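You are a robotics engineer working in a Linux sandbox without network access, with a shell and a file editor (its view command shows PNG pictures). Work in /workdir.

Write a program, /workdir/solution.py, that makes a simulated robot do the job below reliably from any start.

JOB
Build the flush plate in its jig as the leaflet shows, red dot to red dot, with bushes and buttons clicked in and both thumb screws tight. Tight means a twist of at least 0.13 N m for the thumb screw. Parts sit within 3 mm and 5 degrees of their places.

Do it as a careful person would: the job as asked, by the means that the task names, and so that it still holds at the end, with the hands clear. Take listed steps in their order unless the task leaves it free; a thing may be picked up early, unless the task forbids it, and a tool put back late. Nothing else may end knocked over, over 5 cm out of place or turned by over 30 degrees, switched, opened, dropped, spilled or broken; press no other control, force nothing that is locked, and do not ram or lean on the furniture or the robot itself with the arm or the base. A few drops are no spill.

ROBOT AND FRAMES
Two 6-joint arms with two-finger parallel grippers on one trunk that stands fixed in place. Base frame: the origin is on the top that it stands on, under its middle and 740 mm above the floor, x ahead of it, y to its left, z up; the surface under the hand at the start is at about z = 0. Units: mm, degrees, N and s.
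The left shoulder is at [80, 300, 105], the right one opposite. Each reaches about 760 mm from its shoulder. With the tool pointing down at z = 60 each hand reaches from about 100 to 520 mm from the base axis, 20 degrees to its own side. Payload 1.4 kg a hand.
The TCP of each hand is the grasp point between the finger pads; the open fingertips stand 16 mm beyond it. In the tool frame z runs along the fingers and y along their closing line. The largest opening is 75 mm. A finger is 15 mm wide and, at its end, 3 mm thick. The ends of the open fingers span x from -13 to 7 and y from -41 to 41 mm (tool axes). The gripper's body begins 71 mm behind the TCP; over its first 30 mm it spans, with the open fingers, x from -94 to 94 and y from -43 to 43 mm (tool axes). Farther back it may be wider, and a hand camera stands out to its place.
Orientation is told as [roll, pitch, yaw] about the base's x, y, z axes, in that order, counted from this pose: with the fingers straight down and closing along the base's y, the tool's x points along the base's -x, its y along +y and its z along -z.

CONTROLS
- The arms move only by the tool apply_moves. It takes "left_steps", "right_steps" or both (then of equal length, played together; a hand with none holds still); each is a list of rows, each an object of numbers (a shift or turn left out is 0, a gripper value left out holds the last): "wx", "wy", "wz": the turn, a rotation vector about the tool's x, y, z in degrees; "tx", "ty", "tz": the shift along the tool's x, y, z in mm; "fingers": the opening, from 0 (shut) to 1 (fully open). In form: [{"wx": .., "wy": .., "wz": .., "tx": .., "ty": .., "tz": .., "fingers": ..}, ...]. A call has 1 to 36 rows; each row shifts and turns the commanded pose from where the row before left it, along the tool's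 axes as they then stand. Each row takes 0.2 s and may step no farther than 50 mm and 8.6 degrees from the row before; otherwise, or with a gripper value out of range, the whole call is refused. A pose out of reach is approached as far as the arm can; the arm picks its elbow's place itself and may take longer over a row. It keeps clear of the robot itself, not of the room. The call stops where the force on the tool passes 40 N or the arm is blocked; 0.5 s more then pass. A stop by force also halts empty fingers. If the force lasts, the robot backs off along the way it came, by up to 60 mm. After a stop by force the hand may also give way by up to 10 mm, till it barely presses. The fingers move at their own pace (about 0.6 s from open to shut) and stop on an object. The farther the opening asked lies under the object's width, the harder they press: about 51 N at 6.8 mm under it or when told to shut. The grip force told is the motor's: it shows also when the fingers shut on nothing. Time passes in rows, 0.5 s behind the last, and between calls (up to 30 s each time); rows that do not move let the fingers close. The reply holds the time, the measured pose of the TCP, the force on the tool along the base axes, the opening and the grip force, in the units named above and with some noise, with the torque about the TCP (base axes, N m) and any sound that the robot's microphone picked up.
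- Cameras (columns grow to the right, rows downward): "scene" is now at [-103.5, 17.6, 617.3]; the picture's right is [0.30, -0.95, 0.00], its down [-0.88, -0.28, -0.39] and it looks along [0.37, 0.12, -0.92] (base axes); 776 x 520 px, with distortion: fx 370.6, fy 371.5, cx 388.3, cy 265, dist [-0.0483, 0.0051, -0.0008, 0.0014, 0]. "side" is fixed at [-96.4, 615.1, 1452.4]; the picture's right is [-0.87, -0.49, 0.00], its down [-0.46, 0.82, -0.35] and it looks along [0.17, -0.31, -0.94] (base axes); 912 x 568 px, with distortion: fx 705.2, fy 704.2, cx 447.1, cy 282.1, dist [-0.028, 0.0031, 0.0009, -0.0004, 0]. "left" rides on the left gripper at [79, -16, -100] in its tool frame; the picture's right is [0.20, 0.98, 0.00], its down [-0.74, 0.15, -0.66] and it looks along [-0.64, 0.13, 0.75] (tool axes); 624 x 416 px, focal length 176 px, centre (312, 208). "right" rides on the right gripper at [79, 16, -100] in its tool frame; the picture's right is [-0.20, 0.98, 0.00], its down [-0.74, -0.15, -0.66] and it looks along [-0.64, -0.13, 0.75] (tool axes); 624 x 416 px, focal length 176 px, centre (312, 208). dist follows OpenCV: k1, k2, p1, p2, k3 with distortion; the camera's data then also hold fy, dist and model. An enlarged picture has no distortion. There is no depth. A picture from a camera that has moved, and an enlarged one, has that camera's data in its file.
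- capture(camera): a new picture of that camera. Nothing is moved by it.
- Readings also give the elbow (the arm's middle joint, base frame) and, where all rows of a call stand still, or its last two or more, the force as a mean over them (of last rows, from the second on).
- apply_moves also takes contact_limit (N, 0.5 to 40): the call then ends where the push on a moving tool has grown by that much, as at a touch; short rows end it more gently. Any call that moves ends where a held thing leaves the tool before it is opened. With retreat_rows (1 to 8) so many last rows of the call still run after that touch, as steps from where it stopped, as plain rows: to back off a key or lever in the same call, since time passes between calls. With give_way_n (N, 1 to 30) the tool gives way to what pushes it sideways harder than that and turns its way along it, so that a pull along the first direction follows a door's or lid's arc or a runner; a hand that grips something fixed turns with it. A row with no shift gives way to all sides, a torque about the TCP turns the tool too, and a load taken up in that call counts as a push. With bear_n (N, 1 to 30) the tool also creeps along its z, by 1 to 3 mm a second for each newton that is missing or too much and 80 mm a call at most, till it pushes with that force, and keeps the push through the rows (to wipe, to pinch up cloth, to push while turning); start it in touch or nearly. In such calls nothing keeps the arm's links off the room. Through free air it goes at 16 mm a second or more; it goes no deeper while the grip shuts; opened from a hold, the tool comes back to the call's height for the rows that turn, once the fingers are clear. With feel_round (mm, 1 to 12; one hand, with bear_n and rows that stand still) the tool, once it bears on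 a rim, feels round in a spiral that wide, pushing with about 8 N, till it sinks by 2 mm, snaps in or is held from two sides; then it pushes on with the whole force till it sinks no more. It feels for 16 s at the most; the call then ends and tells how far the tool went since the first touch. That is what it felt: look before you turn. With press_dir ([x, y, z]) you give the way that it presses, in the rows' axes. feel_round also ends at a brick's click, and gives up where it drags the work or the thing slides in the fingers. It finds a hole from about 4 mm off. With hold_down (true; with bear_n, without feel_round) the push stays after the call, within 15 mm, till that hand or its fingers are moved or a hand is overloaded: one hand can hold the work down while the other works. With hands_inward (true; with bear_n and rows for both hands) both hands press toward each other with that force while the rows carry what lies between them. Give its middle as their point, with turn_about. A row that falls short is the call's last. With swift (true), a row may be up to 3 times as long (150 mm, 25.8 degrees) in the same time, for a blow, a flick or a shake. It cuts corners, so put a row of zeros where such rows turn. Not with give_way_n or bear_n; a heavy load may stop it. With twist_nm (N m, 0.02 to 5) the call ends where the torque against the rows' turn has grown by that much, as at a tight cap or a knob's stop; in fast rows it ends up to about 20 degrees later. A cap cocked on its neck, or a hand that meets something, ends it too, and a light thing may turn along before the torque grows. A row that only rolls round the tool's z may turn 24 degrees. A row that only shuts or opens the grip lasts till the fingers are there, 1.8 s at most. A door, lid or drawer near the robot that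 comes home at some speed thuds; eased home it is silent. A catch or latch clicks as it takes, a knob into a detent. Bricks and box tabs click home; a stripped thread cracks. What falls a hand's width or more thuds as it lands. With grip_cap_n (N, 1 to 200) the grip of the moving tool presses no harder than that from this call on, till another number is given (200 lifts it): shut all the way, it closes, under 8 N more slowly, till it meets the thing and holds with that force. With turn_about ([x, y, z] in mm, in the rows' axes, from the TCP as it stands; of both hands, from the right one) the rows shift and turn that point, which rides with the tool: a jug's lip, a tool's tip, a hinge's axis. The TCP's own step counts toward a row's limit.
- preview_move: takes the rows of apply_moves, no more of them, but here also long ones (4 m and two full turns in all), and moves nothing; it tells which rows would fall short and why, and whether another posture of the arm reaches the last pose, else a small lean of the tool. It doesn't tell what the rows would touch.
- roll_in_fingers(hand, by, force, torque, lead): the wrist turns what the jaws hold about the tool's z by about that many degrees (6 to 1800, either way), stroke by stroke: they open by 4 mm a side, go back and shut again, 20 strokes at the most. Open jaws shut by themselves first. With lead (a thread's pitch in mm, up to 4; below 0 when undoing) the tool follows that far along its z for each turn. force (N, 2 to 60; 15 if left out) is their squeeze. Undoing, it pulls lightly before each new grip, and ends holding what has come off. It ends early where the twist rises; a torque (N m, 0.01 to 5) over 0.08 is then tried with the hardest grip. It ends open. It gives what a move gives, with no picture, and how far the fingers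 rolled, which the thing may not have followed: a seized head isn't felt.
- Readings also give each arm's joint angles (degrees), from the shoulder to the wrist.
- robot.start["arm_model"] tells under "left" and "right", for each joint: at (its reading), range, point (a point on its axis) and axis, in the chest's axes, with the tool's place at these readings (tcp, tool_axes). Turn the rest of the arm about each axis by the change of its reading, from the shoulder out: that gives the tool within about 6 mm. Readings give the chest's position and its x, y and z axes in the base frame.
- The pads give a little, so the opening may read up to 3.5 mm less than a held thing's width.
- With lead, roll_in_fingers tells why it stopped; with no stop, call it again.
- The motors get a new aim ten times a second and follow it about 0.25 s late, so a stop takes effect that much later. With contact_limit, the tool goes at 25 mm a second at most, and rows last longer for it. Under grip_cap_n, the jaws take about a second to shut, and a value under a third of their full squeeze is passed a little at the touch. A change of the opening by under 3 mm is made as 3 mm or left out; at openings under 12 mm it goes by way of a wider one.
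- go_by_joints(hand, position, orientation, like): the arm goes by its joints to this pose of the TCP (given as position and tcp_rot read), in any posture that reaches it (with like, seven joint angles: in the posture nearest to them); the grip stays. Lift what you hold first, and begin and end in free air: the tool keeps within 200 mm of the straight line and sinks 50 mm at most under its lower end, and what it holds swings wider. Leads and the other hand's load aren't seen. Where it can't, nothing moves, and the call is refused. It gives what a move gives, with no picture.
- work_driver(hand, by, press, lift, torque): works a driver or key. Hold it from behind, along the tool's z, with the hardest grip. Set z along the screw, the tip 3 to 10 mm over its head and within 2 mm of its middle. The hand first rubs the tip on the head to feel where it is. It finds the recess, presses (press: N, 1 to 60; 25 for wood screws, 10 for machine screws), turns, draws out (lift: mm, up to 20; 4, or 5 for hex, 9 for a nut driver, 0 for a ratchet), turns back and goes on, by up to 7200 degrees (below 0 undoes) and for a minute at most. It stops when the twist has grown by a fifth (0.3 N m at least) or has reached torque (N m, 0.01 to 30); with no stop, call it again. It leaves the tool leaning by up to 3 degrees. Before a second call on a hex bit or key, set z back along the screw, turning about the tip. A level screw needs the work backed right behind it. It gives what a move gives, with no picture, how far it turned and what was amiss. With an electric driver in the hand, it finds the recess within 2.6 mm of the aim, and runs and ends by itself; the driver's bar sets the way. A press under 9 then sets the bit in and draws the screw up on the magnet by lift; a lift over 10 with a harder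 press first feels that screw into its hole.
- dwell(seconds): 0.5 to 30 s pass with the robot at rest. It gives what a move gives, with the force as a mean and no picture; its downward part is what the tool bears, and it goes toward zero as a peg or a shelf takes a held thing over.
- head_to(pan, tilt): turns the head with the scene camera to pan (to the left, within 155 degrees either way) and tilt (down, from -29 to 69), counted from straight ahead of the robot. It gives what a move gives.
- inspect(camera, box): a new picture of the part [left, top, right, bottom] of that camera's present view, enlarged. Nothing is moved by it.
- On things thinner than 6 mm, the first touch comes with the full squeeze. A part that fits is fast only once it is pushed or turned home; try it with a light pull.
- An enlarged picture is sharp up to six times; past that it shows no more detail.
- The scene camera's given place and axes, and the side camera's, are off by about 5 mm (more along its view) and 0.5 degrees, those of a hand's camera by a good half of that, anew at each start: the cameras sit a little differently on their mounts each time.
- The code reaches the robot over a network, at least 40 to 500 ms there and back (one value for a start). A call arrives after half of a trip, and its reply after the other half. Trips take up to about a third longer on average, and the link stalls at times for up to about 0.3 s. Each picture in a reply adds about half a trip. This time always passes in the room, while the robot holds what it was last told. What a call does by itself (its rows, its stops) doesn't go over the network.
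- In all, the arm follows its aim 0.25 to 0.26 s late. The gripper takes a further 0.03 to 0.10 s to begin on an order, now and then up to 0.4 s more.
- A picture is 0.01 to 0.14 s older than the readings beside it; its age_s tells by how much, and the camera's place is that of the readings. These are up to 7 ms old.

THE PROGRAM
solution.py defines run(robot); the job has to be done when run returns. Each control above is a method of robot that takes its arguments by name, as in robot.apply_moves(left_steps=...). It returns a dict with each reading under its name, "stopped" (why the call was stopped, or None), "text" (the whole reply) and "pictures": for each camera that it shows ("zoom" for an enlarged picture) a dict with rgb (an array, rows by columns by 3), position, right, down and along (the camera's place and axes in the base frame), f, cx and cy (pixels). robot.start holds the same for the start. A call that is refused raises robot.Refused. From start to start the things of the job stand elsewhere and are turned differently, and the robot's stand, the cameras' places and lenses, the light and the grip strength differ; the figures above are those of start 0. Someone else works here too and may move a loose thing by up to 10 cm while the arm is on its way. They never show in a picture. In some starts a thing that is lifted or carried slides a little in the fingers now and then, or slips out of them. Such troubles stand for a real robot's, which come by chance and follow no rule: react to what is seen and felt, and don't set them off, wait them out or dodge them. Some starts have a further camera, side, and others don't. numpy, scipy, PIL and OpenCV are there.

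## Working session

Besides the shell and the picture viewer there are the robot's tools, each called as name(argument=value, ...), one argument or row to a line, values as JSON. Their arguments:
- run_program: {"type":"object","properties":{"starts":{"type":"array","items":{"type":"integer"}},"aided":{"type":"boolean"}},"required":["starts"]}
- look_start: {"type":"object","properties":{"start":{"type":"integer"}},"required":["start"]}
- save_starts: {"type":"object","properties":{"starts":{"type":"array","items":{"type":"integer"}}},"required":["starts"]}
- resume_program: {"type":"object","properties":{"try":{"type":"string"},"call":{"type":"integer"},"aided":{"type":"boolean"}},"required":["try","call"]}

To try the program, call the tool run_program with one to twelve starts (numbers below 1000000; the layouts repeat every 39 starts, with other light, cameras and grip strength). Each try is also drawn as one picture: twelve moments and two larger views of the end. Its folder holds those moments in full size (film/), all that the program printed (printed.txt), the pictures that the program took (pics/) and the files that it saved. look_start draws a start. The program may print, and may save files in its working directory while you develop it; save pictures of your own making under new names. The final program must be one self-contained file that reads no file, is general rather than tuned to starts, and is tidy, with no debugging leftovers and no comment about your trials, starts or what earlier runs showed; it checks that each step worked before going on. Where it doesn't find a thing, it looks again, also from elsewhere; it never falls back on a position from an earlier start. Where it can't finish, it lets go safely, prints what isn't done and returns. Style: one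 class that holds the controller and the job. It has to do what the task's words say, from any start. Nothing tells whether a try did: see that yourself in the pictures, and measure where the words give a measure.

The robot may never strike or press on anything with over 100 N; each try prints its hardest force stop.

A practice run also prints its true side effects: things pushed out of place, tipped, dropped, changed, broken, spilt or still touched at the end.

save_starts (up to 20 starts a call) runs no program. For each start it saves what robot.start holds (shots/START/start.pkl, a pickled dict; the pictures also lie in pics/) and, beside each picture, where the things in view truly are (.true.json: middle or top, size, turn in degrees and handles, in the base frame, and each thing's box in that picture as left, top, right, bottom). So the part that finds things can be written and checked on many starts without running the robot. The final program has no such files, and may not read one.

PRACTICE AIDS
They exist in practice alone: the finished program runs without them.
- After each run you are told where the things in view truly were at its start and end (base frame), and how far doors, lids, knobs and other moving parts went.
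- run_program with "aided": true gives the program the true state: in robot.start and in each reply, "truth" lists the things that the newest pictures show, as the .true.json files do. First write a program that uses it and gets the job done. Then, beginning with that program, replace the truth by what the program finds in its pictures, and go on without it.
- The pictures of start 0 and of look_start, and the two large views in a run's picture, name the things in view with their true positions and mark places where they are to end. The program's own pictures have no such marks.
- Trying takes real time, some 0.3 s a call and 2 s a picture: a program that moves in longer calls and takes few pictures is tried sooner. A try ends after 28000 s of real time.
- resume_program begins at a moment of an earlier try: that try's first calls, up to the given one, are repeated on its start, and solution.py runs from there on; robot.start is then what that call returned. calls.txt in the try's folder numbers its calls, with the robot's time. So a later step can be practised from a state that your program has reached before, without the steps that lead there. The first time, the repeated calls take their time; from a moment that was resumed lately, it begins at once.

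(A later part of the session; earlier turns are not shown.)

```bash
cd /workdir; cat -n src/e_class.py | cut -c3-
```

```text
   1	class Builder:
   2	    """The controller and the job. Whatever goes wrong in a step raises RuntimeError, and is tried again."""
   3	
   4	    def __init__(self, robot):
   5	        self.robot, self.reply = robot, robot.start
   6	        names = ["jig", "rack"] + [name for stage in LEAFLET for name, _, _ in stage]
   7	        self.things = [SimpleNamespace(name=name, kind=KINDS[name], T=None, hand=None, base=None, built=False,
   8	                                       block=n, width=0.0, tried={hand: [] for hand in HANDS})
   9	                       for n, name in enumerate(names)]
  10	        self.jig, self.rack, self.frame, self.plate = map(self.first, ("jig", "rack", "frame", "plate"))
  11	        self.stages = [[SimpleNamespace(name=name, base=self.first(base), place=place, thing=None, fast=False)
  12	                        for name, base, place in stage] for stage in LEAFLET]
  13	        self.surveyed, self.reviewed = False, True
  14	        # The filter has six numbers for each thing, for each camera's mount, for each arm's root,
  15	        # for the lasting offsets of its joints and for the slack in them.
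  16	        doubts = {thing.block: (0,) * 6 for thing in self.things}
  17	        doubts["guess"] = (0,) * 6
  18	        doubts["mount", "scene"] = (4, 4, 6, 0.5, 0.5, 0.5)
  19	        for hand in HANDS:
  20	            doubts["mount", hand] = (2.5, 2.5, 2.5, 0.25, 0.25, 0.25)
  21	            doubts["root", hand] = (1.5, 1.5, 2.5, 0.4, 0.9, 0.1)
  22	            doubts["offset", hand] = (0.7, 0.7, 0.7, 3.0, 2.2, 2.7)
  23	            doubts["slack", hand] = SLACK
  24	        self.blocks = {key: slice(6 * n, 6 * n + 6) for n, key in enumerate(doubts)}
  25	        self.P = np.diag(np.concatenate(list(doubts.values())) ** 2)
  26	        for hand in HANDS:
  27	            self.tie_root(hand)
  28	        self.root = dict(ROOT)
  29	        self.offset = {hand: np.zeros(6) for hand in HANDS}
  30	        self.slack = {hand: np.zeros(6) for hand in HANDS}
  31	        self.lead = {hand: np.zeros(6) for hand in HANDS}
  32	        self.mount = {camera: np.eye(4) for camera in (*HANDS, "scene")}
  33	        self.casts = {camera: colour_cast(robot.start["pictures"][camera]["rgb"]) for camera in self.mount}
  34	        self.lenses = {camera: view_of(robot.start["pictures"][camera], camera, self.casts[camera])
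  35	                       for camera in self.mount}
  36	        self.brackets = {hand: inv(self.reading(hand)) @ self.lenses[hand].given for hand in HANDS}
  37	        self.last_seen_at = {hand: self.joints(hand) for hand in HANDS}
  38	        self.rest = dict(self.last_seen_at)
  39	        self.calibrated, self.clicked, self.suspects = set(), False, []
  40	        self.bodies = {hand: body_points(hand) for hand in HANDS}
  41	        self.green = np.zeros((len(ROOM_Y), len(ROOM_X)), bool)
  42	        self.not_green = self.green.copy()
  43	        self.searched = np.zeros(self.green.shape, np.float32)
  44	        self.table = self.walls = self.room = self.ahead = self.heights = None
  45	        self.random = np.random.default_rng(1)
  46	
  47	    def tie_root(self, hand):
  48	        """The readings are shifted so that the joints' offsets turn the tool at home, but hardly move it."""
  49	        frames = frames_of(ROOT[hand], HOME)
  50	        anchor, tie, root = shift(*frames[6][:3, 3]), np.eye(len(self.P)), self.blocks["root", hand]
  51	        tie[root, root] = adjoint(inv(ROOT[hand]) @ anchor)
  52	        tie[root, self.blocks["offset", hand]] = -tie[root, root][:, :3] @ swings_of(frames, anchor)[:3]
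  53	        self.P = tie @ self.P @ tie.T
  54	
  55	    # Where the robot and the things are
  56	
  57	    def reading(self, hand):
  58	        roll, pitch, yaw = self.reply[hand + "_tcp_rot"]
  59	        return shift(*self.reply[hand + "_position"]) @ about(Z, yaw) @ about(Y, pitch) @ about(X, roll) @ DOWN
  60	
  61	    def error(self, hand):
  62	        return self.offset[hand] + self.slack[hand]
  63	
  64	    def joints(self, hand):
  65	        return joints_for(ROOT[hand], self.reading(hand)) + self.error(hand)
  66	
  67	    def frames(self, hand, joints):
  68	        return frames_of(self.root[hand], joints)
  69	
  70	    def posture(self, hand, T):
  71	        return joints_for(self.root[hand], T)
  72	
  73	    def tool(self, hand):
  74	        return self.frames(hand, self.joints(hand))[6]
  75	
  76	    def opening(self, hand):
  77	        return self.reply[hand + "_grip_width"]
  78	
  79	    def where(self, thing):
  80	        return self.tool(thing.hand) @ thing.T if thing.hand else thing.T
  81	
  82	    def middle(self, thing):
  83	        return carry(self.where(thing), [thing.kind.model.middle])[0]
  84	
  85	    def first(self, name):
  86	        return next(thing for thing in self.things if thing.name == name)
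  87	
  88	    def known(self):
  89	        return [thing for thing in self.things if thing.T is not None]
  90	
  91	    def missing(self, name):
  92	        return [thing for thing in self.things if thing.name == name and thing.T is None]
  93	
  94	    def held(self, hand):
  95	        return next((thing for thing in self.things if thing.hand == hand), None)
  96	
  97	    def eye(self, view):
  98	        if view.camera == "scene":
  99	            return view.given @ self.mount["scene"]
 100	        return self.tool(view.camera) @ self.brackets[view.camera] @ self.mount[view.camera]
 101	
 102	    def assume(self, thing, T, doubt, hand=None, base=None):
 103	        """Starts a thing's estimate afresh, in the frame of the hand that holds it or the base that bears it."""
 104	        thing.T, thing.hand, thing.base = base.T @ T if base else T, hand, base
 105	        block, back = self.blocks[thing.block], np.kron(np.eye(2), T[:3, :3].T)
 106	        tie = np.zeros((6, len(self.P)))
 107	        if base:
 108	            tie[:, self.blocks[base.block]] = adjoint(inv(T))
 109	        self.P[block] = tie @ self.P
 110	        self.P[:, block] = self.P @ tie.T
 111	        self.P[block, block] += back @ np.diag(np.square(doubt)) @ back.T
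 112	
 113	    def loosen(self, thing, doubt):
 114	        """Allows for a thing having shifted, together with what it bears."""
 115	        spread, back = np.zeros((len(self.P), 6)), np.kron(np.eye(2), thing.T[:3, :3].T)
 116	        for other in self.known():
 117	            if other is thing or other.base is thing:
 118	                spread[self.blocks[other.block]] = adjoint(inv(other.T) @ thing.T) @ back * doubt
 119	        self.P = self.P + spread @ spread.T
 120	
 121	    # Looking and listening
 122	
 123	    def hear(self, reply):
 124	        self.clicked |= "snap" in reply.get("heard", "")
 125	        return reply
 126	
 127	    def look(self, camera, centre=None, radius=0.0):
 128	        """Takes a picture: the whole view, or a ball about the centre enlarged."""
 129	        if centre is None:
 130	            picture = self.hear(self.robot.capture(camera=camera))["pictures"][camera]
 131	        else:
 132	            lens = self.lenses[camera]
 133	            lens.eye = self.eye(lens)
 134	            pixels = np.clip(project(lens, capsule(centre, centre, radius)), 0, lens.size)
 135	            share = np.clip((np.ptp(pixels, axis=0) / lens.size).max(), 1 / 6, 1)
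 136	            corner = np.clip((pixels.min(0) + pixels.max(0) - share * lens.size) / 2, 0, (1 - share) * lens.size)
 137	            part = np.r_[corner, corner + share * lens.size].round().tolist()
 138	            picture = self.hear(self.robot.inspect(camera=camera, box=part))["pictures"]["zoom"]
 139	        view = view_of(picture, camera, self.casts[camera])
 140	        if centre is None:
 141	            self.lenses[camera] = view
 142	        for hand in HANDS:
 143	            self.forget_slack(hand)
 144	        view.eye = self.eye(view)
 145	        return view
 146	
 147	    def forget_slack(self, hand):
 148	        """The farther an arm has moved since its last picture, the less is known of its slack."""
 149	        joints, block = self.joints(hand), self.blocks["slack", hand]
 150	        kept = 0.97 * np.exp(-np.abs(joints - self.last_seen_at[hand]).max() / 25)
 151	        self.last_seen_at[hand] = joints
 152	        self.slack[hand] = kept * self.slack[hand]
 153	        self.P[block] *= kept
 154	        self.P[:, block] *= kept
 155	        self.P[block, block] += (1 - kept ** 2) * np.diag(np.square(SLACK))
 156	
 157	    def robot_solids(self, camera):
 158	        solids = [capsule(MAST[0], 0.8 * MAST[1], 36), lathe([(56, 0), (56, 35)], sides=12)]
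 159	        for hand in HANDS:
 160	            arm, fingers = arm_solids(hand, self.joints(hand) - self.offset[hand]), fingers_of(self.opening(hand))
 161	            if hand != camera:
 162	                fingers = [np.vstack([capsule(p, p, 10) for p in np.vstack(fingers[n::2])]) for n in (0, 1)]
 163	            solids += [carry(self.tool(hand), solid) for solid in fingers]
 164	            solids += arm[:3] if hand == camera else arm
 165	        return solids
 166	
 167	    def blockers(self, view, thing, T):
 168	        """The hulls that may hide a part of the thing, if it is at T."""
 169	        centre, reach = carry(T, [thing.kind.model.middle])[0], thing.kind.model.radius
 170	
 171	        def in_line(corners):
 172	            middle = corners.mean(0)
 173	            return from_segment(middle, view.eye[:3, 3], centre) < reach + norm(corners - middle, axis=1).max()
 174	
 175	        hulls = [planes_of(solid) - (0, 0, 0, 0.8) for solid in self.robot_solids(view.camera) if in_line(solid)]
 176	        for other in self.known():
 177	            if other is not thing:
 178	                place, model = self.where(other), other.kind.model
 179	                hulls += [hull @ inv(place) + (0, 0, 0, 0.4) for solid, hull in zip(model.solids, model.hulls)
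 180	                          if in_line(carry(place, solid))]
 181	        return hulls
 182	
 183	    def covered(self, view, above, skip=None):
 184	        """The pixels that show the robot, or a known thing that stands higher than above."""
 185	        solids = self.robot_solids(view.camera)
 186	        for thing in self.known():
 187	            if thing is not skip:
 188	                solids += [s for s in (carry(self.where(thing), s) for s in thing.kind.model.solids)
 189	                           if s[:, Z].max() > above]
 190	        mask = np.zeros(view.size[::-1], np.uint8)
 191	        for solid in solids:
 192	            paint(mask, view, solid, 2)
 193	        return mask > 0
 194	
 195	    def match(self, view, thing, reach=5.0):
 196	        """Fits a thing to a picture within what the filter allows, and changes nothing."""
 197	        view.eye, T = self.eye(view), self.where(thing)
 198	        H = np.zeros((6, len(self.P)))
 199	        H[:, self.blocks[thing.block]] = np.eye(6)
 200	        H[:, self.blocks["mount", view.camera]] = -adjoint(inv(T) @ view.eye)
 201	        for hand in HANDS:
 202	            sign = (hand == thing.hand) - (hand == view.camera)
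 203	            swings = sign * swings_of(self.frames(hand, self.joints(hand)), T)
 204	            H[:, self.blocks["offset", hand]] = H[:, self.blocks["slack", hand]] = swings
 205	            H[:, self.blocks["root", hand]] = sign * adjoint(inv(T) @ self.root[hand])
 206	        ray = (inv(T) @ view.eye)[:3, 3]
 207	        noise = np.diag(np.square(PICTURE_NOISE) * (norm(ray) / 150) ** np.repeat((2, 0), 3))
 208	        noise[:3, :3] += np.outer(ray, ray) * DEPTH_DOUBT ** 2 * (thing.kind.model.radius < 100)
 209	        fit = fit_edges(view, thing.kind.model, T, H @ self.P @ H.T + noise, self.blockers(view, thing, T), reach)
 210	        fit.gain = self.P @ H.T @ inv(fit.basis)
 211	        return fit
 212	
 213	    def learn(self, fit):
 214	        change = fit.gain @ fit.x
 215	        self.P = self.P - fit.gain @ (np.eye(6) - fit.covariance) @ fit.gain.T
 216	        for thing in self.known():
 217	            thing.T = thing.T @ from_twist(change[self.blocks[thing.block]])
 218	        for camera in self.mount:
 219	            self.mount[camera] = self.mount[camera] @ from_twist(change[self.blocks["mount", camera]])
 220	        for hand in HANDS:
 221	            self.root[hand] = self.root[hand] @ from_twist(change[self.blocks["root", hand]])
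 222	            self.offset[hand] = self.offset[hand] + change[self.blocks["offset", hand]]
 223	            self.slack[hand] = self.slack[hand] + change[self.blocks["slack", hand]]
 224	
 225	    def observe(self, view, thing, reach=5.0):
 226	        """Updates the filter if the picture shows the thing about where it should be."""
 227	        fit = self.match(view, thing, reach)
 228	        if thing.hand:
 229	            steady = self.P
 230	            self.loosen(thing, SLIP)
 231	            slid = self.match(view, thing, 8)
 232	            fit, self.P = (slid, self.P) if slid.support > fit.support + 0.08 or fit.x @ fit.x > 40 else (fit, steady)
 233	        if fit.support < thing.kind.support - 0.12 * (thing.built or bool(thing.hand)) or fit.x @ fit.x > 60:
 234	            return False
 235	        self.learn(fit)
 236	        return True
 237	
 238	    def take_bearings(self, hand, reach=5.0):
 239	        view = self.look(hand)
 240	        marks = [thing for thing in self.known() if thing.name in ("jig", "rack") or thing.built]
 241	        view.marks = [self.observe(view, thing, reach) for thing in marks
 242	                      if thing.kind.model.radius > 100 and norm(self.middle(thing) - view.eye[:3, 3]) < 600]
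 243	        return view
 244	
 245	    def calibrate(self, hand):
 246	        """Finds the camera's place from the fingers, and the joints' offsets from the jig and the rack."""
 247	        marks = [thing for thing in (self.jig, self.rack) if thing.T is not None]
 248	        if not marks:
 249	            raise RuntimeError("neither the jig nor the rack has been found")
 250	        mark = min(marks, key=lambda thing: norm(self.middle(thing) - BASE[hand]))
 251	        seen = 0
 252	        for roll in (0, 65, -65, 30, -30, 90, -90):
 253	            self.travel(hand, self.viewpoint(hand, self.middle(mark), roll), FULL_OPENING)
 254	            if roll == 0:
 255	                self.sight_fingers(hand)
 256	            seen += any(self.take_bearings(hand, 20).marks)
 257	            if seen == 3:
 258	                self.calibrated.add(hand)
 259	                return
 260	        raise RuntimeError(f"the {hand} camera does not find the jig")
 261	
 262	    def sight_fingers(self, hand):
 263	        model = model_of(fingers_of(self.opening(hand))[:6], step=1.5)
 264	        model.edges = model.edges[(np.abs(model.edges[:, 5]) > 0.05) | (model.edges[:, Z] > 10)]
 265	        view, T = self.look(hand, self.tool(hand)[:3, 3], 42), self.tool(hand)
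 266	        H = np.zeros((6, len(self.P)))
 267	        H[:, self.blocks["mount", hand]] = -adjoint(inv(T) @ view.eye)
 268	        fit = fit_edges(view, model, T, H @ self.P @ H.T + np.diag(np.square(PICTURE_NOISE)), (), 5)
 269	        fit.gain = self.P @ H.T @ inv(fit.basis)
 270	        if fit.support > 0.55:
 271	            self.learn(fit)
 272	
 273	    # Finding things
 274	
 275	    def chart(self, view):
 276	        """Maps the table, the distance from the walls, and the room left by these and by the leaflet."""
 277	        pixels = project(view, level_grid(ROOM_X, ROOM_Y, 0))
 278	        in_view = sample(~self.covered(view, 0), pixels) > 0.99
 279	        green = sample(coloured(view, "table"), pixels) > 0.5
 280	        self.green |= in_view & green
 281	        self.not_green |= in_view & ~green
 282	        patches = cv2.morphologyEx(np.uint8(self.green), cv2.MORPH_OPEN, disc(20))
 283	        _, labels, stats, _ = cv2.connectedComponentsWithStats(patches)
 284	        corners = cv2.boxPoints(cv2.minAreaRect(cv2.findNonZero(patches * (stats[labels, 4] > 600))))
 285	        self.table, free = np.zeros((2, *patches.shape), np.uint8)
 286	        fill(self.table, corners, 1)
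 287	        for a, b in zip(corners, np.roll(corners, 1, 0)):
 288	            outward = (a + b) / 2 - corners.mean(0)
 289	            if outward[X] < -0.3 * norm(outward):
 290	                fill(free, np.vstack([corners, corners + 2 * outward]), 1)
 291	        solid = np.uint8(self.not_green & (patches == 0))
 292	        for thing in self.known():
 293	            fill(solid, (carry(self.where(thing), thing.kind.model.corners)[:, :2] - CORNER) / CELL, 0, 4)
 294	        tall = cv2.morphologyEx(solid, cv2.MORPH_OPEN, disc(190))
 295	        for _ in range(6):
 296	            tall = cv2.dilate(tall, disc(20)) & solid
 297	        free |= self.table
 298	        self.walls, self.room = (CELL * cv2.distanceTransform(mask, cv2.DIST_L2, 5)
 299	                                 for mask in (free, free & ~(tall & cv2.erode(self.table, disc(70)))))
 300	        across = min(corners[1] - corners[0], corners[2] - corners[1], key=norm)
 301	        self.ahead = np.r_[across, 0] / norm(across) * np.sign(across[X])
 302	
 303	    def hints(self, view, names):
 304	        """Places on the table where something of these kinds' colour and size shows, likeliest first."""
 305	        size, colour = min(KINDS[name].model.radius for name in names), KINDS[names[0]].colour
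 306	        cell = 2 if size < 30 else CELL
 307	        grid = level_grid(np.arange(ROOM_X[0], ROOM_X[-1], cell), np.arange(ROOM_Y[0], ROOM_Y[-1], cell), 8)
 308	        explained = np.uint8(self.covered(view, np.inf))
 309	        for thing in self.known():
 310	            solids = thing.kind.model.solids if thing.kind.colour == colour else []
 311	            if colour == "grey" and thing is self.jig:
 312	                solids = [lathe([(7, JIG_TOP)], x) for x in (-148.5, 148.5)] + thing.kind.model.solids[1:]
 313	            for solid in solids:
 314	                paint(explained, view, carry(self.where(thing), solid), 3)
 315	        seen = sample(coloured(view, colour) & (explained == 0), project(view, grid))
 316	        if size < 30:
 317	            _, labels, stats, _ = cv2.connectedComponentsWithStats(np.uint8(seen > 0.5))
 318	            large = np.uint8((stats[labels, 2:4].max(-1) * cell > 75) & (labels > 0))
 319	            seen[cv2.dilate(large, np.ones((5, 5))) > 0] = 0
 320	        blob = cv2.GaussianBlur(seen, (0, 0), 0.3 * size / cell)
 321	        tops = blob == cv2.dilate(blob, np.ones((int(1.5 * size / cell) | 1,) * 2))
 322	        tops &= (blob > (0.2 if size < 30 else 0.4)) & self.in_range(view, grid)
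 323	        tops &= (read_map(cv2.erode(self.table, disc(30)), grid, CELL) > 0) & (read_map(self.room, grid, CELL) > 15)
 324	        return list(grid[tops][np.argsort(-blob[tops])])
 325	
 326	    @staticmethod
 327	    def in_range(view, points):
 328	        """Which points a camera sees steeply enough."""
 329	        return norm(points[..., :2] - view.eye[:2, 3], axis=-1) < 1.8 * view.eye[Z, 3]
 330	
 331	    def supports(self, view, hint):
 332	        """The points, one for each surface, that a part seen at the hint could stand on."""
 333	        self.map_heights(*[thing for thing in self.things if thing.kind.model.radius < 100])
 334	        ray = view.eye[:3, 3] - hint
 335	        found = []
 336	        for level in (0, JIG_TOP, JIG_TOP + FLOOR, RACK_TOP, JIG_TOP + 16 + PLATE_TOP):
 337	            point = hint + ray * (level + 8 - hint[Z]) / ray[Z]
 338	            if (np.abs(read_map(self.heights[1], capsule(point, point, 9)) - level) < 2).any():
 339	                found.append(point)
 340	        return found or [hint]
 341	
 342	    def recognise(self, view, hint, names):
 343	        """The name and pose of whatever fits the picture best at the hint, if anything fits."""
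 344	        best, found, likeness = 0.0, (None, None), 0.0
 345	        for point, name in product(self.supports(view, hint), names):
 346	            kind, level = KINDS[name], point[Z] - 8
 347	            if level > 0 and kind.model.radius > 100:
 348	                continue
 349	            evidence = np.where(self.covered(view, level + 3), 0, 2 * coloured(view, kind.colour) - 1)
 350	            rests = shift(z=level) @ rests_of(kind, 6 if kind.model.radius > 100 else 10, kind.hangs and level > 0)
 351	            for score, T in match_outline(view, evidence, kind, rests, point):
 352	                likeness = max(likeness, score)
 353	                guess = SimpleNamespace(kind=kind, block="guess")
 354	                self.assume(guess, T, resting(kind))
 355	                fit = self.match(view, guess, 2 + kind.model.radius / 25)
 356	                merit = (fit.support + score) / 2 * min(1, fit.seen + 0.5) - 0.35 * self.lacks_dot(view, kind, fit.T)
 357	                if merit - kind.merit > best:
 358	                    best, found = merit - kind.merit, (name, T @ from_twist((fit.gain @ fit.x)[self.blocks["guess"]]))
 359	        if not best and view.camera == "scene":
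 360	            self.suspects.append((likeness, names, hint))
 361	        return found
 362	
 363	    @staticmethod
 364	    def lacks_dot(view, kind, T):
 365	        """From 0, if the kind has no red dot or it shows where it should, to 1."""
 366	        if kind.dot is None:
 367	            return 0.0
 368	        tones = sample(view.tone, project(view, carry(T, lathe([(2, kind.dot[Z])], *kind.dot[:2], 8)))[None])[0]
 369	        return np.clip((0.85 - (tones[:, 1] / (tones[:, 0] + 12)).max()) / 0.3, 0, 1)
 370	
 371	    def search(self, view, groups=LOOKALIKES):
 372	        """Looks closely at whatever in a wide view could be a missing thing."""
 373	        for names in groups:
 374	            size, tried = max(KINDS[name].model.radius for name in names), []
 375	            while any(map(self.missing, names)) and len(tried) < 8:
 376	                view.eye = self.eye(view)
 377	                hints = [hint for hint in self.hints(view, names) if all(norm(hint - old) > 15 for old in tried)]
 378	                if not hints:
 379	                    break
 380	                tried.append(hints[0])
 381	                close = self.look(view.camera, hints[0], 1.5 * size + 10) if size < 100 else view
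 382	                name, T = self.recognise(close, hints[0], names)
 383	                twins = [thing for thing in self.known() if thing.name == name
 384	                         and norm(self.middle(thing) - carry(T, [thing.kind.model.middle])[0]) < 16]
 385	                for thing in (twins or self.missing(name))[:1]:
 386	                    if thing.built or thing.hand:
 387	                        continue
 388	                    self.assume(thing, T, resting(thing.kind))
 389	                    if size >= 100:
 390	                        close = self.look(view.camera, self.middle(thing), thing.kind.model.radius + 10)
 391	                    if not self.observe(close, thing):
 392	                        thing.T = None
 393	                    elif thing is self.rack:
 394	                        for spring, (x, y) in zip(self.missing("spring"), RACK_PEGS):
 395	                            self.assume(spring, shift(x, y, RACK_TOP), resting(spring.kind, 1, 0.1), base=thing)
 396	        grid = level_grid(ROOM_X, ROOM_Y, 0)
 397	        self.searched += sample(~self.covered(view, 0), project(view, grid)) * self.in_range(view, grid)
 398	
 399	    def scan(self, groups=LOOKALIKES):
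 400	        """Searches with the head's camera."""
 401	        for pan in (0, 50, -50):
 402	            self.reply = self.robot.head_to(pan=pan, tilt=58)
 403	            view = self.look("scene")
 404	            self.chart(view)
 405	            for mark in (self.jig, self.rack):
 406	                if mark.T is not None:
 407	                    self.observe(view, mark)
 408	            self.search(view, groups)
 409	
 410	    def explore(self, anywhere):
 411	        """Searches with a hand's camera where the head saw something unclear, or has seen least."""
 412	        self.map_heights()
 413	        grid = level_grid(ROOM_X, ROOM_Y, 0)
 414	        bare = (read_map(self.heights[10], grid) == 0) & (self.table > 0) & (self.room > 40) & (reach_to(grid) < 700)
 415	        point = grid.reshape(-1, 3)[cv2.GaussianBlur(bare * np.exp(-2 * self.searched), (0, 0), 40 / CELL).argmax()]
 416	        suspects = [entry for entry in self.suspects if any(map(self.missing, entry[1]))]
 417	        if suspects and not anywhere:
 418	            point = max(suspects, key=lambda entry: entry[0])[2]
 419	        self.suspects = [entry for entry in suspects if norm(entry[2] - point) > 60]
 420	        self.searched[norm(grid - point, axis=-1) < 60] += 1
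 421	        hand = nearer_hand(point)
 422	        self.make_ready(hand)
 423	        self.travel(hand, self.viewpoint(hand, point), FULL_OPENING)
 424	        self.search(self.take_bearings(hand))
```

```bash
cd /workdir; cat -n src/f_move.py | cut -c3-
```

```text
   1	    # Planning
   2	
   3	    def map_heights(self, *skipped):
   4	        """Height maps of the robot's feet and the things at rest, widened by several margins."""
   5	        solids = [lathe([(50, 0), (50, 30)], sides=12)]
   6	        solids += [solid for hand in HANDS for solid in arm_solids(hand, FOLDED)[:2]]
   7	        solids += [carry(thing.T, solid) for thing in self.known() for solid in thing.kind.model.solids
   8	                   if not thing.hand and all(thing is not other for other in skipped)]
   9	        self.heights = {margin: np.zeros(np.multiply(self.green.shape, CELL), np.uint8) for margin in (1, 3, 10, 20)}
  10	        for solid in sorted(solids, key=lambda solid: solid[:, Z].max()):
  11	            for margin, grid in self.heights.items():
  12	                fill(grid, solid[:, :2] - CORNER, max(0, round(solid[:, Z].max())), margin)
  13	
  14	    def headroom(self, points, margin):
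  15	        return (points[..., Z] - read_map(self.heights[margin], points)).min(-1)
  16	
  17	    def hand_points(self, hand, opening):
  18	        """Points that cover the hand and what it holds, in the tool's frame."""
  19	        thing = self.held(hand)
  20	        load = [carry(thing.T, thing.kind.model.edges[::7, :3])] if thing else []
  21	        return np.vstack([finger_points(opening)[::2], self.bodies[hand], *load])
  22	
  23	    def clearance(self, hand, joints, other_joints):
  24	        """How far an arm keeps from the robot itself, from the other arm and from tall things."""
  25	        frames, other = frames_of(ROOT[hand], joints - self.offset[hand]), OTHER[hand]
  26	        centres, radii = balls_of(hand, frames)
  27	        others, sizes = balls_of(other, frames_of(ROOT[other], other_joints - self.offset[other]))
  28	        apart = (norm(centres[..., None, :] - others, axis=-1) - sizes).min(-1) - 12
  29	        room = read_map(self.room, centres - LEAFLET_LEAN * centres[..., Z:] * self.ahead, CELL)
  30	        beside = np.minimum(apart, np.minimum(room, read_map(self.walls, centres, CELL)) - 4) - radii
  31	        return np.minimum(beside.min(-1), own_clearance(frames, centres, radii))
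  32	
  33	    def spare(self, hand, joints):
  34	        """How many degrees a posture keeps from the joints' ends."""
  35	        read = joints - self.offset[hand]
  36	        return np.nan_to_num(np.minimum(read - LIMITS[:, 0], LIMITS[:, 1] - read).min(-1), nan=-99)
  37	
  38	    def rate(self, hand, poses, opening, rise, leeway=0):
  39	        """A cost for each tool pose; infinite where it cannot be reached, or left by rising straight.
  40	
  41	        A leeway of up to 1 gives up the margins.
  42	        """
  43	        cost = np.full(len(poses), np.inf)
  44	        joints = self.posture(hand, np.stack([poses, shift(z=rise) @ poses]))
  45	        spare = self.spare(hand, joints).min(0)
  46	        live = np.flatnonzero(spare > 2 - 3 * leeway)
  47	        if len(live) == 0:
  48	            return cost
  49	        above = self.posture(hand, raised(hand, poses[live], HOVER))
  50	        postures = np.stack([joints[0, live], np.where(np.isnan(above), joints[1, live], above)])
  51	        clear = self.clearance(hand, postures, self.rest[OTHER[hand]]).min(0)
  52	        fingers, body = carry(poses[live], finger_points(opening)), carry(poses[live], self.bodies[hand])
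  53	        tight, easy, over = self.headroom(fingers, 1), self.headroom(fingers, 3), self.headroom(body, 10)
  54	        roomy = self.headroom(carry(poses[live], finger_points(opening + 6)[::2]), 3)
  55	        tilt, lean = 1 + poses[live, Z, Z], np.abs(poses[live, Z, Y])
  56	        total = (2 * np.exp((2 - spare[live]) / 4) + 3 * np.exp((30 - joints[0, live, 2]) / 15) + 2 * tilt + 8 * lean
  57	                 + 3 * np.exp((5 - np.maximum(clear, -5)) / 8) + np.exp(1 - np.maximum(tight, -1))
  58	                 + 2 * (easy < 0.5) + 1.2 * (roomy < 0.5) + np.exp((5 - np.maximum(over, -5)) / 8))
  59	        free = (clear > 5 - 4 * leeway) & (tight > 0.8 - 1.5 * leeway) & (over > 5 - 8 * leeway)
  60	        cost[live] = np.where(free, total, np.inf)
  61	        return cost
  62	
  63	    def rate_grasps(self, hand, kind, T, rise, leeway, wanted=True):
  64	        """The cost of each of a kind's grasps, by spin, for a part at T."""
  65	        poses = T @ kind.spins[:, None] @ kind.grasps
  66	        cost = np.full(poses.shape[:2], np.inf)
  67	        level = (poses[..., Z, Z] < -0.5) & (np.abs(poses[..., Z, Y]) < 0.3) & wanted
  68	        for width in np.unique(kind.widths):
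  69	            some = level & (kind.widths == width)
  70	            cost[some] = self.rate(hand, poses[some], min(width + 7 - 3 * leeway, FULL_OPENING), rise, leeway)
  71	        return cost
  72	
  73	    def rise_for(self, thing):
  74	        """How far a thing has to go straight up to be free of its surroundings."""
  75	        points = carry(thing.T, thing.kind.model.corners)
  76	        self.map_heights(thing)
  77	        return max(6.0, 3 - self.headroom(points, 1))
  78	
  79	    def resting_places(self, thing, hands):
  80	        """Free places on the table, in every attitude, that are handy for these arms.
  81	
  82	        Each is the pose to let go in and the pose that the thing then takes: a
  83	        round part that is let go leaning on its rim falls on its side.
  84	        """
  85	        spots = level_grid(ROOM_X[::6], ROOM_Y[::6], 0).reshape(-1, 3)
  86	        handy = sum(((norm(spots - BASE[hand] * (1, 1, 0), axis=1) - 300) / 120) ** 2 for hand in hands) / len(hands)
  87	        handy += norm(spots - self.middle(thing), axis=1) / 800 + 0.2 * self.random.random(len(spots))
  88	        inside = cv2.erode(self.table, disc(50)) & (self.room > 50)
  89	        spots = spots[np.argsort(handy)[:400]]
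  90	        places = []
  91	        for rest in rests_of(thing.kind, 30):
  92	            corners = carry(rest, thing.kind.model.corners)
  93	            points = np.vstack([corners[::3], carry(rest, thing.kind.model.edges[::4, :3])]) + spots[:, None]
  94	            margin = 10 if thing.kind.model.radius > 100 else 20
  95	            free = (read_map(self.heights[margin], points) == 0) & (read_map(inside, points, CELL) > 0)
  96	            chosen = []
  97	            for spot in spots[free.all(1)]:
  98	                if len(chosen) < 3 and all(norm(spot - other) > 90 for other in chosen):
  99	                    chosen.append(spot)
 100	            drops = [rest]
 101	            if abs(rest[Z, Z]) < 0.5 and self.where(thing)[Z, Z] < -0.5:
 102	                drops = [set_down(thing.kind.model, rest @ about(Y, lean)) for lean in (10, 20)]
 103	            places += [(n, shift(*spot) @ drop, shift(*spot) @ rest) for n, spot in enumerate(chosen) for drop in drops]
 104	        return [place[1:] for place in sorted(places, key=lambda entry: entry[0])]
 105	
 106	    def plan(self, thing, goal, leeway):
 107	        """The hand and grasp to take a thing with, and a place to put it on the way if one grasp will not do."""
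 108	        kind, rise = thing.kind, self.rise_for(thing)
 109	        puts = {hand: np.min([early / (kind.early + 1) + self.rate_grasps(hand, kind, shift(z=early) @ goal,
 110	                                                                         kind.entry + 4 - early, 0).min(0)
 111	                              for early in {0, kind.early / 2, kind.early}], 0) for hand in HANDS}
 112	        self.map_heights()
 113	        poses, picks = thing.T @ kind.spins[:, None] @ kind.grasps, {}
 114	        for hand in HANDS:
 115	            picks[hand] = self.rate_grasps(hand, kind, thing.T, rise, leeway) + kind.costs + self.effort(hand, poses)
 116	            for tried in thing.tried[hand]:
 117	                picks[hand] += 2 * np.exp((poses[..., :3, :3] * tried[:3, :3]).sum((-2, -1)) - 3)
 118	
 119	        def leg(hand, arrival, stop, rest):
 120	            cost = picks[hand] + arrival
 121	            spin, grasp = np.unravel_index(cost.argmin(), cost.shape)
 122	            return SimpleNamespace(cost=cost.min() + rest, thing=thing, hand=hand, rise=rise, stop=stop,
 123	                                   grasp=kind.spins[spin] @ kind.grasps[grasp], width=kind.widths[grasp])
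 124	
 125	        best = min((leg(hand, puts[hand], None, 0) for hand in HANDS), key=lambda plan: plan.cost)
 126	        self.map_heights(thing)
 127	        for first, second in product(HANDS, repeat=2):
 128	            least = picks[first].min() + (puts[second] + kind.costs).min() + DETOUR + 1
 129	            places = self.resting_places(thing, {first, second}) if least < best.cost else []
 130	            for drop, place in places:
 131	                if least + 1 > best.cost:
 132	                    break
 133	                arrival = self.rate_grasps(first, kind, shift(z=1.5) @ drop, 6, leeway, np.isfinite(picks[first].min(0)))
 134	                if (picks[first] + arrival.min(0)).min() < np.inf:
 135	                    again = self.rate_grasps(second, kind, place, 6, 0, np.isfinite(puts[second])).min(0)
 136	                    rest = min((again + kind.costs + puts[second]).min(), 15 - 8 * min(place[Z, Z], 0)) + DETOUR
 137	                    best = min(best, leg(first, arrival.min(0), (drop, place), rest), key=lambda plan: plan.cost)
 138	        return best
 139	
 140	    def awkwardness(self, points, floor):
 141	        """How badly a thing can be picked up from each of several places, given by points that cover it."""
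 142	        middles = points.mean(-2)
 143	        near = np.minimum(reach_to(middles), norm(middles[..., :2], axis=-1) + 20)
 144	        cost = (np.maximum(reach_to(middles) - 450, 0) / 25 + np.maximum(170 - near, 0) / 15
 145	                + np.maximum(130 - read_map(self.room, middles, CELL), 0) / 20
 146	                + sum(3 * (read_map(self.heights[margin], points) > floor + 2).mean(-1) for margin in (10, 20)))
 147	        return np.where((read_map(cv2.erode(self.table, disc(50)), points, CELL) > 0).all(-1), cost, np.inf)
 148	
 149	    def plan_shove(self, thing):
 150	        """A hand, and the poses that its shut fingers go between to push a thing to a handier place."""
 151	        points = carry(thing.T, thing.kind.model.edges[::3, :3])
 152	        middle, floor = points.mean(0), max(0.0, round(points[:, Z].min() - 1))
 153	        ways, steps = (self.jig.T @ about(Z, np.arange(0, 360, 5)))[:, :3, X], np.arange(0, 121, 10)
 154	        moves = ways[:, None, None] * steps[:, None, None]
 155	        self.map_heights()
 156	        with_it = self.heights
 157	        self.map_heights(thing)
 158	        without = self.heights
 159	        core = middle + (points - middle) * (1 - 4 / thing.kind.model.radius)
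 160	        hits = (read_map(without[1], core + moves) > floor + 2).mean(-1)
 161	        gains = np.where(np.maximum.accumulate(hits, 1) <= hits[:, :1] + 0.05,
 162	                         self.awkwardness(points + moves, floor) + steps / 100, np.inf)
 163	        gains[:, :2] = np.inf
 164	        turns = np.array([about(Z, heading) @ DOWN @ about(Y, tilt) @ about(X, lean) for heading, tilt, lean
 165	                          in product(range(0, 360, 15), range(-50, 51, 10), range(-60, 61, 12))])
 166	        turns = turns[turns[:, Z, Z] < -0.45] @ shift(z=-FINGER_TIP)
 167	        turns = shift(*middle[:2], floor + 3.5 - carry(turns, finger_points(0))[..., Z].min(1)) @ turns
 168	        best = SimpleNamespace(cost=np.inf, thing=thing)
 169	        for n, hand in product(np.argsort(gains.min(1)), HANDS):
 170	            if gains[n].min() + 1 > best.cost or norm(middle - BASE[hand]) > 760:
 171	                continue
 172	            self.heights, whim = with_it, 0.5 * self.random.random()
 173	            behind = read_map(with_it[3], middle - np.outer(np.arange(150), ways[n])) <= floor + 2
 174	            for back in behind.argmax() + np.array([6, 14, 24]):
 175	                starts = shift(*-back * ways[n]) @ turns
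 176	                cost = self.rate(hand, starts, 0, 20, 0.7)
 177	                if cost.min() < np.inf:
 178	                    break
 179	            self.heights, starts, cost = without, starts[cost < np.inf], cost[cost < np.inf]
 180	            touch = (read_map(with_it[1], middle + np.outer(np.arange(150) - back + 4, ways[n])) > floor + 2).argmax()
 181	            for step, gain in zip(steps, gains[n]):
 182	                ends = shift(*(touch + step) * ways[n]) @ starts
 183	                cost = np.maximum(cost, self.rate(hand, ends, 0, 6, 0.7))
 184	                if not np.isfinite(cost).any():
 185	                    break
 186	                k = cost.argmin()
 187	                if gain + whim + 0.3 * cost[k] < best.cost:
 188	                    best = SimpleNamespace(cost=gain + whim + 0.3 * cost[k], thing=thing, hand=hand,
 189	                                           start=starts[k], end=ends[k])
 190	        return best
 191	
 192	    def effort(self, hand, poses):
 193	        """A small cost for how far the joints have to go."""
 194	        return np.nan_to_num(np.abs(self.posture(hand, poses) - self.joints(hand)).max(-1)) / 300
 195	
 196	    def strain(self, hand, poses):
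 197	        """A cost for how far the joints yield, and whether they can be aimed, when pressing hard in these poses."""
 198	        joints = np.nan_to_num(self.posture(hand, poses))
 199	        aims = pressing(hand, joints, 26)
 200	        frames = frames_of(ROOT[hand], aims - self.offset[hand])
 201	        cramped = (self.spare(hand, aims) < 0) | (own_clearance(frames, *balls_of(hand, frames)) < 5)
 202	        return np.abs(aims - joints).max(-1) / 20 + 5 * cramped
 203	
 204	    def stair(self, hand, T, low, high):
 205	        """Postures between two heights over a tool pose, as far as the arm gets; it leans outward if it must."""
 206	        swing = np.degrees(np.arctan2(*(T[:2, 3] - BASE[hand][:2])[::-1]))
 207	        leans = about(Z, swing) @ about(Y, -np.arange(0, 50, 1.0)) @ about(Z, -swing)
 208	        heights = np.linspace(low, high, int(abs(high - low) / 6) + 2)[:, None]
 209	        joints = self.posture(hand, raised(hand, shift(*T[:3, 3]) @ leans @ shift(*-T[:3, 3]) @ T, heights))
 210	        spare = np.minimum(self.spare(hand, joints), 1.5)
 211	        if spare.max() < -6:
 212	            raise RuntimeError("the arm cannot get there")
 213	        return list(joints[np.arange(len(joints)), spare.argmax(1)][spare.max(1) >= -6])
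 214	
 215	    def safe_height(self, hand, T, least):
 216	        """How far over a tool pose the hand can travel."""
 217	        self.map_heights()
 218	        opening = self.opening(hand) if self.held(hand) else FULL_OPENING
 219	        return min(max(least, 14 - self.headroom(carry(T, self.hand_points(hand, opening)), 20)), 110)
 220	
 221	    def viewpoint(self, hand, point, roll=0.0):
 222	        """A clear posture from which the hand's camera has a good view of the point."""
 223	        swing = np.degrees(np.arctan2(*(point - BASE[hand])[1::-1]))
 224	        joints = np.array([(swing + aside, lean, bend, pitch + 180 - lean - bend, 0, roll) for aside, lean, bend, pitch
 225	                           in product(range(-45, 46, 15), range(-45, 61, 15), range(40, 151, 10), range(-50, 11, 10))])
 226	        joints = joints[self.spare(hand, joints) > 4]
 227	        frames = self.frames(hand, joints)
 228	        eyes = frames[6] @ self.brackets[hand]
 229	        ray = point - eyes[:, :3, 3]
 230	        distance = norm(ray, axis=1)
 231	        ahead = (ray * eyes[:, :3, Z]).sum(1) / distance + 0.4 * (ray * eyes[:, :3, Y]).sum(1) / -distance
 232	        cost = np.abs(distance - 240) / 200 + ray[:, Z] / distance - 2 * ahead
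 233	        cost[(frames[6][:, Z, 3] < 115) | (self.clearance(hand, joints, self.joints(OTHER[hand])) < 20)] = np.inf
 234	        if cost.min() == np.inf:
 235	            raise RuntimeError(f"the {hand} arm finds no place to look from")
 236	        return joints[cost.argmin()]
 237	
 238	    # Moving
 239	
 240	    def follow(self, hand, waypoints, opening=None, pace=1.0, whole=False, **options):
 241	        """Moves through the postures; returns why it was stopped, if it was.
 242	
 243	        The command leads each joint by its friction, in the way that it moves.
 244	        With whole, a move that the arm cannot finish is not begun.
 245	        """
 246	        corners = np.array([self.joints(hand), *waypoints]) - self.error(hand)
 247	        path = np.vstack([np.linspace(a, b, int(np.abs(b - a).max()) + 2) for a, b in zip(corners, corners[1:])])
 248	        poses = frames_of(ROOT[hand], path)[6]
 249	        steps = inv(poses[:-1]) @ poses[1:]
 250	        turns = np.degrees(Rotation.from_matrix(steps[:, :3, :3]).magnitude())
 251	        shares = norm(steps[:, :3, 3], axis=1) / 42, turns / 7.8, np.abs(np.diff(path, axis=0)).max(1) / 8
 252	        along = np.r_[0, np.cumsum(np.max(shares, 0))] / pace
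 253	        count = int(along[-1]) + (3 if along[-1] > 1 else 1)
 254	        speed = np.minimum(np.minimum(np.arange(count), np.arange(count)[::-1]) * 0.34 + 0.33, 1)
 255	        marks = np.r_[0, np.cumsum(speed)] / speed.sum() * along[-1]
 256	        path = np.stack([np.interp(marks, along, column) for column in path.T], 1)
 257	        leads = [self.lead[hand]]
 258	        for step in np.diff(path, axis=0):
 259	            leads.append(np.clip(leads[-1] + 3 * step, -DRAG, DRAG))
 260	        poses = frames_of(ROOT[hand], path + leads)[6]
 261	        rows = rows_of([to_twist(step) for step in inv(poses[:-1]) @ poses[1:]])
 262	        if whole and "fall short" in self.robot.preview_move(**{hand + "_steps": rows})["text"]:
 263	            return "out of reach"
 264	        stopped = self.send(hand, rows, opening, **options)
 265	        self.lead[hand] = 0 * DRAG if stopped else path[-1] + leads[-1] + self.error(hand) - self.joints(hand)
 266	        return stopped
 267	
 268	    def send(self, hand, rows, opening=None, **options):
 269	        if opening is not None:
 270	            rows[0]["fingers"] = float(min(opening / FULL_OPENING, 1))
 271	        for first in range(0, len(rows), 36):
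 272	            self.reply = self.hear(self.robot.apply_moves(**{hand + "_steps": rows[first:first + 36]}, **options))
 273	            if self.reply["stopped"]:
 274	                break
 275	        return self.reply["stopped"]
 276	
 277	    def grip(self, hand, opening, **options):
 278	        self.send(hand, rows_of([np.zeros(6)]), opening, **options)
 279	
 280	    def move(self, hand, waypoints, opening=None, pace=1.0):
 281	        """Moves through free air, and makes sure that the hand has arrived."""
 282	        stopped = self.follow(hand, waypoints, opening, pace)
 283	        self.lead[hand] = np.clip(self.lead[hand], -DRAG, DRAG)
 284	        miss = norm(self.tool(hand)[:3, 3] - self.frames(hand, waypoints[-1])[6][:3, 3])
 285	        if stopped or miss > 20:
 286	            raise RuntimeError(stopped or f"the {hand} arm falls short")
 287	
 288	    def settle(self, hand, T, within=1.0):
 289	        """Nudges the tool against the joints' friction until it stands at T."""
 290	        for _ in range(4):
 291	            miss = to_twist(inv(self.tool(hand)) @ T)
 292	            if norm(miss[:3]) < within and norm(miss[3:]) < within:
 293	                return
 294	            self.move(hand, self.stair(hand, T, 0, 0)[:1])
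 295	        if norm(self.tool(hand)[:3, 3] - T[:3, 3]) > within + 3:
 296	            raise RuntimeError(f"something holds the {hand} hand back")
 297	
 298	    def shortfall(self, hand, corners, points):
 299	        """By how much a path through these postures comes too near to anything."""
 300	        path = np.vstack([np.linspace(a, b, int(np.abs(b - a).max() / 3) + 2) for a, b in zip(corners, corners[1:])])
 301	        gaps = np.stack([self.clearance(hand, path, self.joints(OTHER[hand])) - 4,
 302	                         self.headroom(carry(self.frames(hand, path)[6], points), 20) - 4])
 303	        gone = np.r_[0, np.cumsum(np.abs(np.diff(path, axis=0)).max(1))]
 304	        wanted = np.minimum(gaps[:, :1] + 0.3 * gone, gaps[:, -1:] + 0.3 * (gone[-1] - gone))
 305	        lack = np.maximum(np.minimum(wanted - 2, 8) - gaps, 0)
 306	        return lack.max() + lack.mean()
 307	
 308	    def travel(self, hand, goal, opening=None):
 309	        """Goes from one posture in free air to another, by a detour if need be."""
 310	        self.map_heights()
 311	        start, vias = self.joints(hand), np.zeros((0, 6))
 312	        points = self.hand_points(hand, opening or self.opening(hand))
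 313	        least = self.shortfall(hand, [start, goal], points)
 314	        for n in range(500):
 315	            if least <= 0:
 316	                break
 317	            if n < 80 or len(vias) == 0:
 318	                other = start + np.sort(self.random.random(1 + n % 3))[:, None] * (goal - start)
 319	                raised = self.random.uniform((-50, 60, 50, -20), (20, 135, 80, 20), (len(other), 4))
 320	                other[:, 1:5] += min(1, 0.2 + n / 30) * self.random.random((len(other), 1)) * (raised - other[:, 1:5])
 321	                other[:, [0, 5]] += self.random.normal(size=(len(other), 2)) * (n / 6, n / 2)
 322	            else:
 323	                other = vias + self.random.normal(size=vias.shape) * 12 * (self.random.random(vias.shape) < 0.4)
 324	            other = np.clip(other, LIMITS[:, 0] + 6, LIMITS[:, 1] - 6)
 325	            shortfall = self.shortfall(hand, [start, *other, goal], points)
 326	            if shortfall < least:
 327	                vias, least = other, shortfall
 328	        if least > 8:
 329	            raise RuntimeError(f"the {hand} arm finds no clear path")
 330	        self.move(hand, [*vias, goal], opening)
 331	
 332	    def withdraw(self, hand, least=45.0):
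 333	        """Rises to where the hand can travel."""
 334	        T = self.tool(hand)
 335	        self.move(hand, self.stair(hand, T, 0, self.safe_height(hand, T, least)), pace=0.6)
 336	
 337	    def folded(self, hand, outward):
 338	        """The clear, high posture that points nearest to so many degrees outward; upright if there is room."""
 339	        joints = np.array([FOLDED + (SIDE[hand] * swing, up, -up, 0, 0, 0)
 340	                           for swing, up in product(range(-70, 101, 5), (35, 24, 12, 0))])
 341	        lack = np.maximum(25 - self.clearance(hand, joints, FOLDED), 0)
 342	        return joints[np.argmin(np.abs(SIDE[hand] * joints[:, 0] - outward) - 0.5 * joints[:, 1] + 5 * lack)]
 343	
 344	    def park(self, hand):
 345	        if np.abs(self.joints(hand) - self.rest[hand]).max() > 8:
 346	            self.travel(hand, self.rest[hand])
 347	
```

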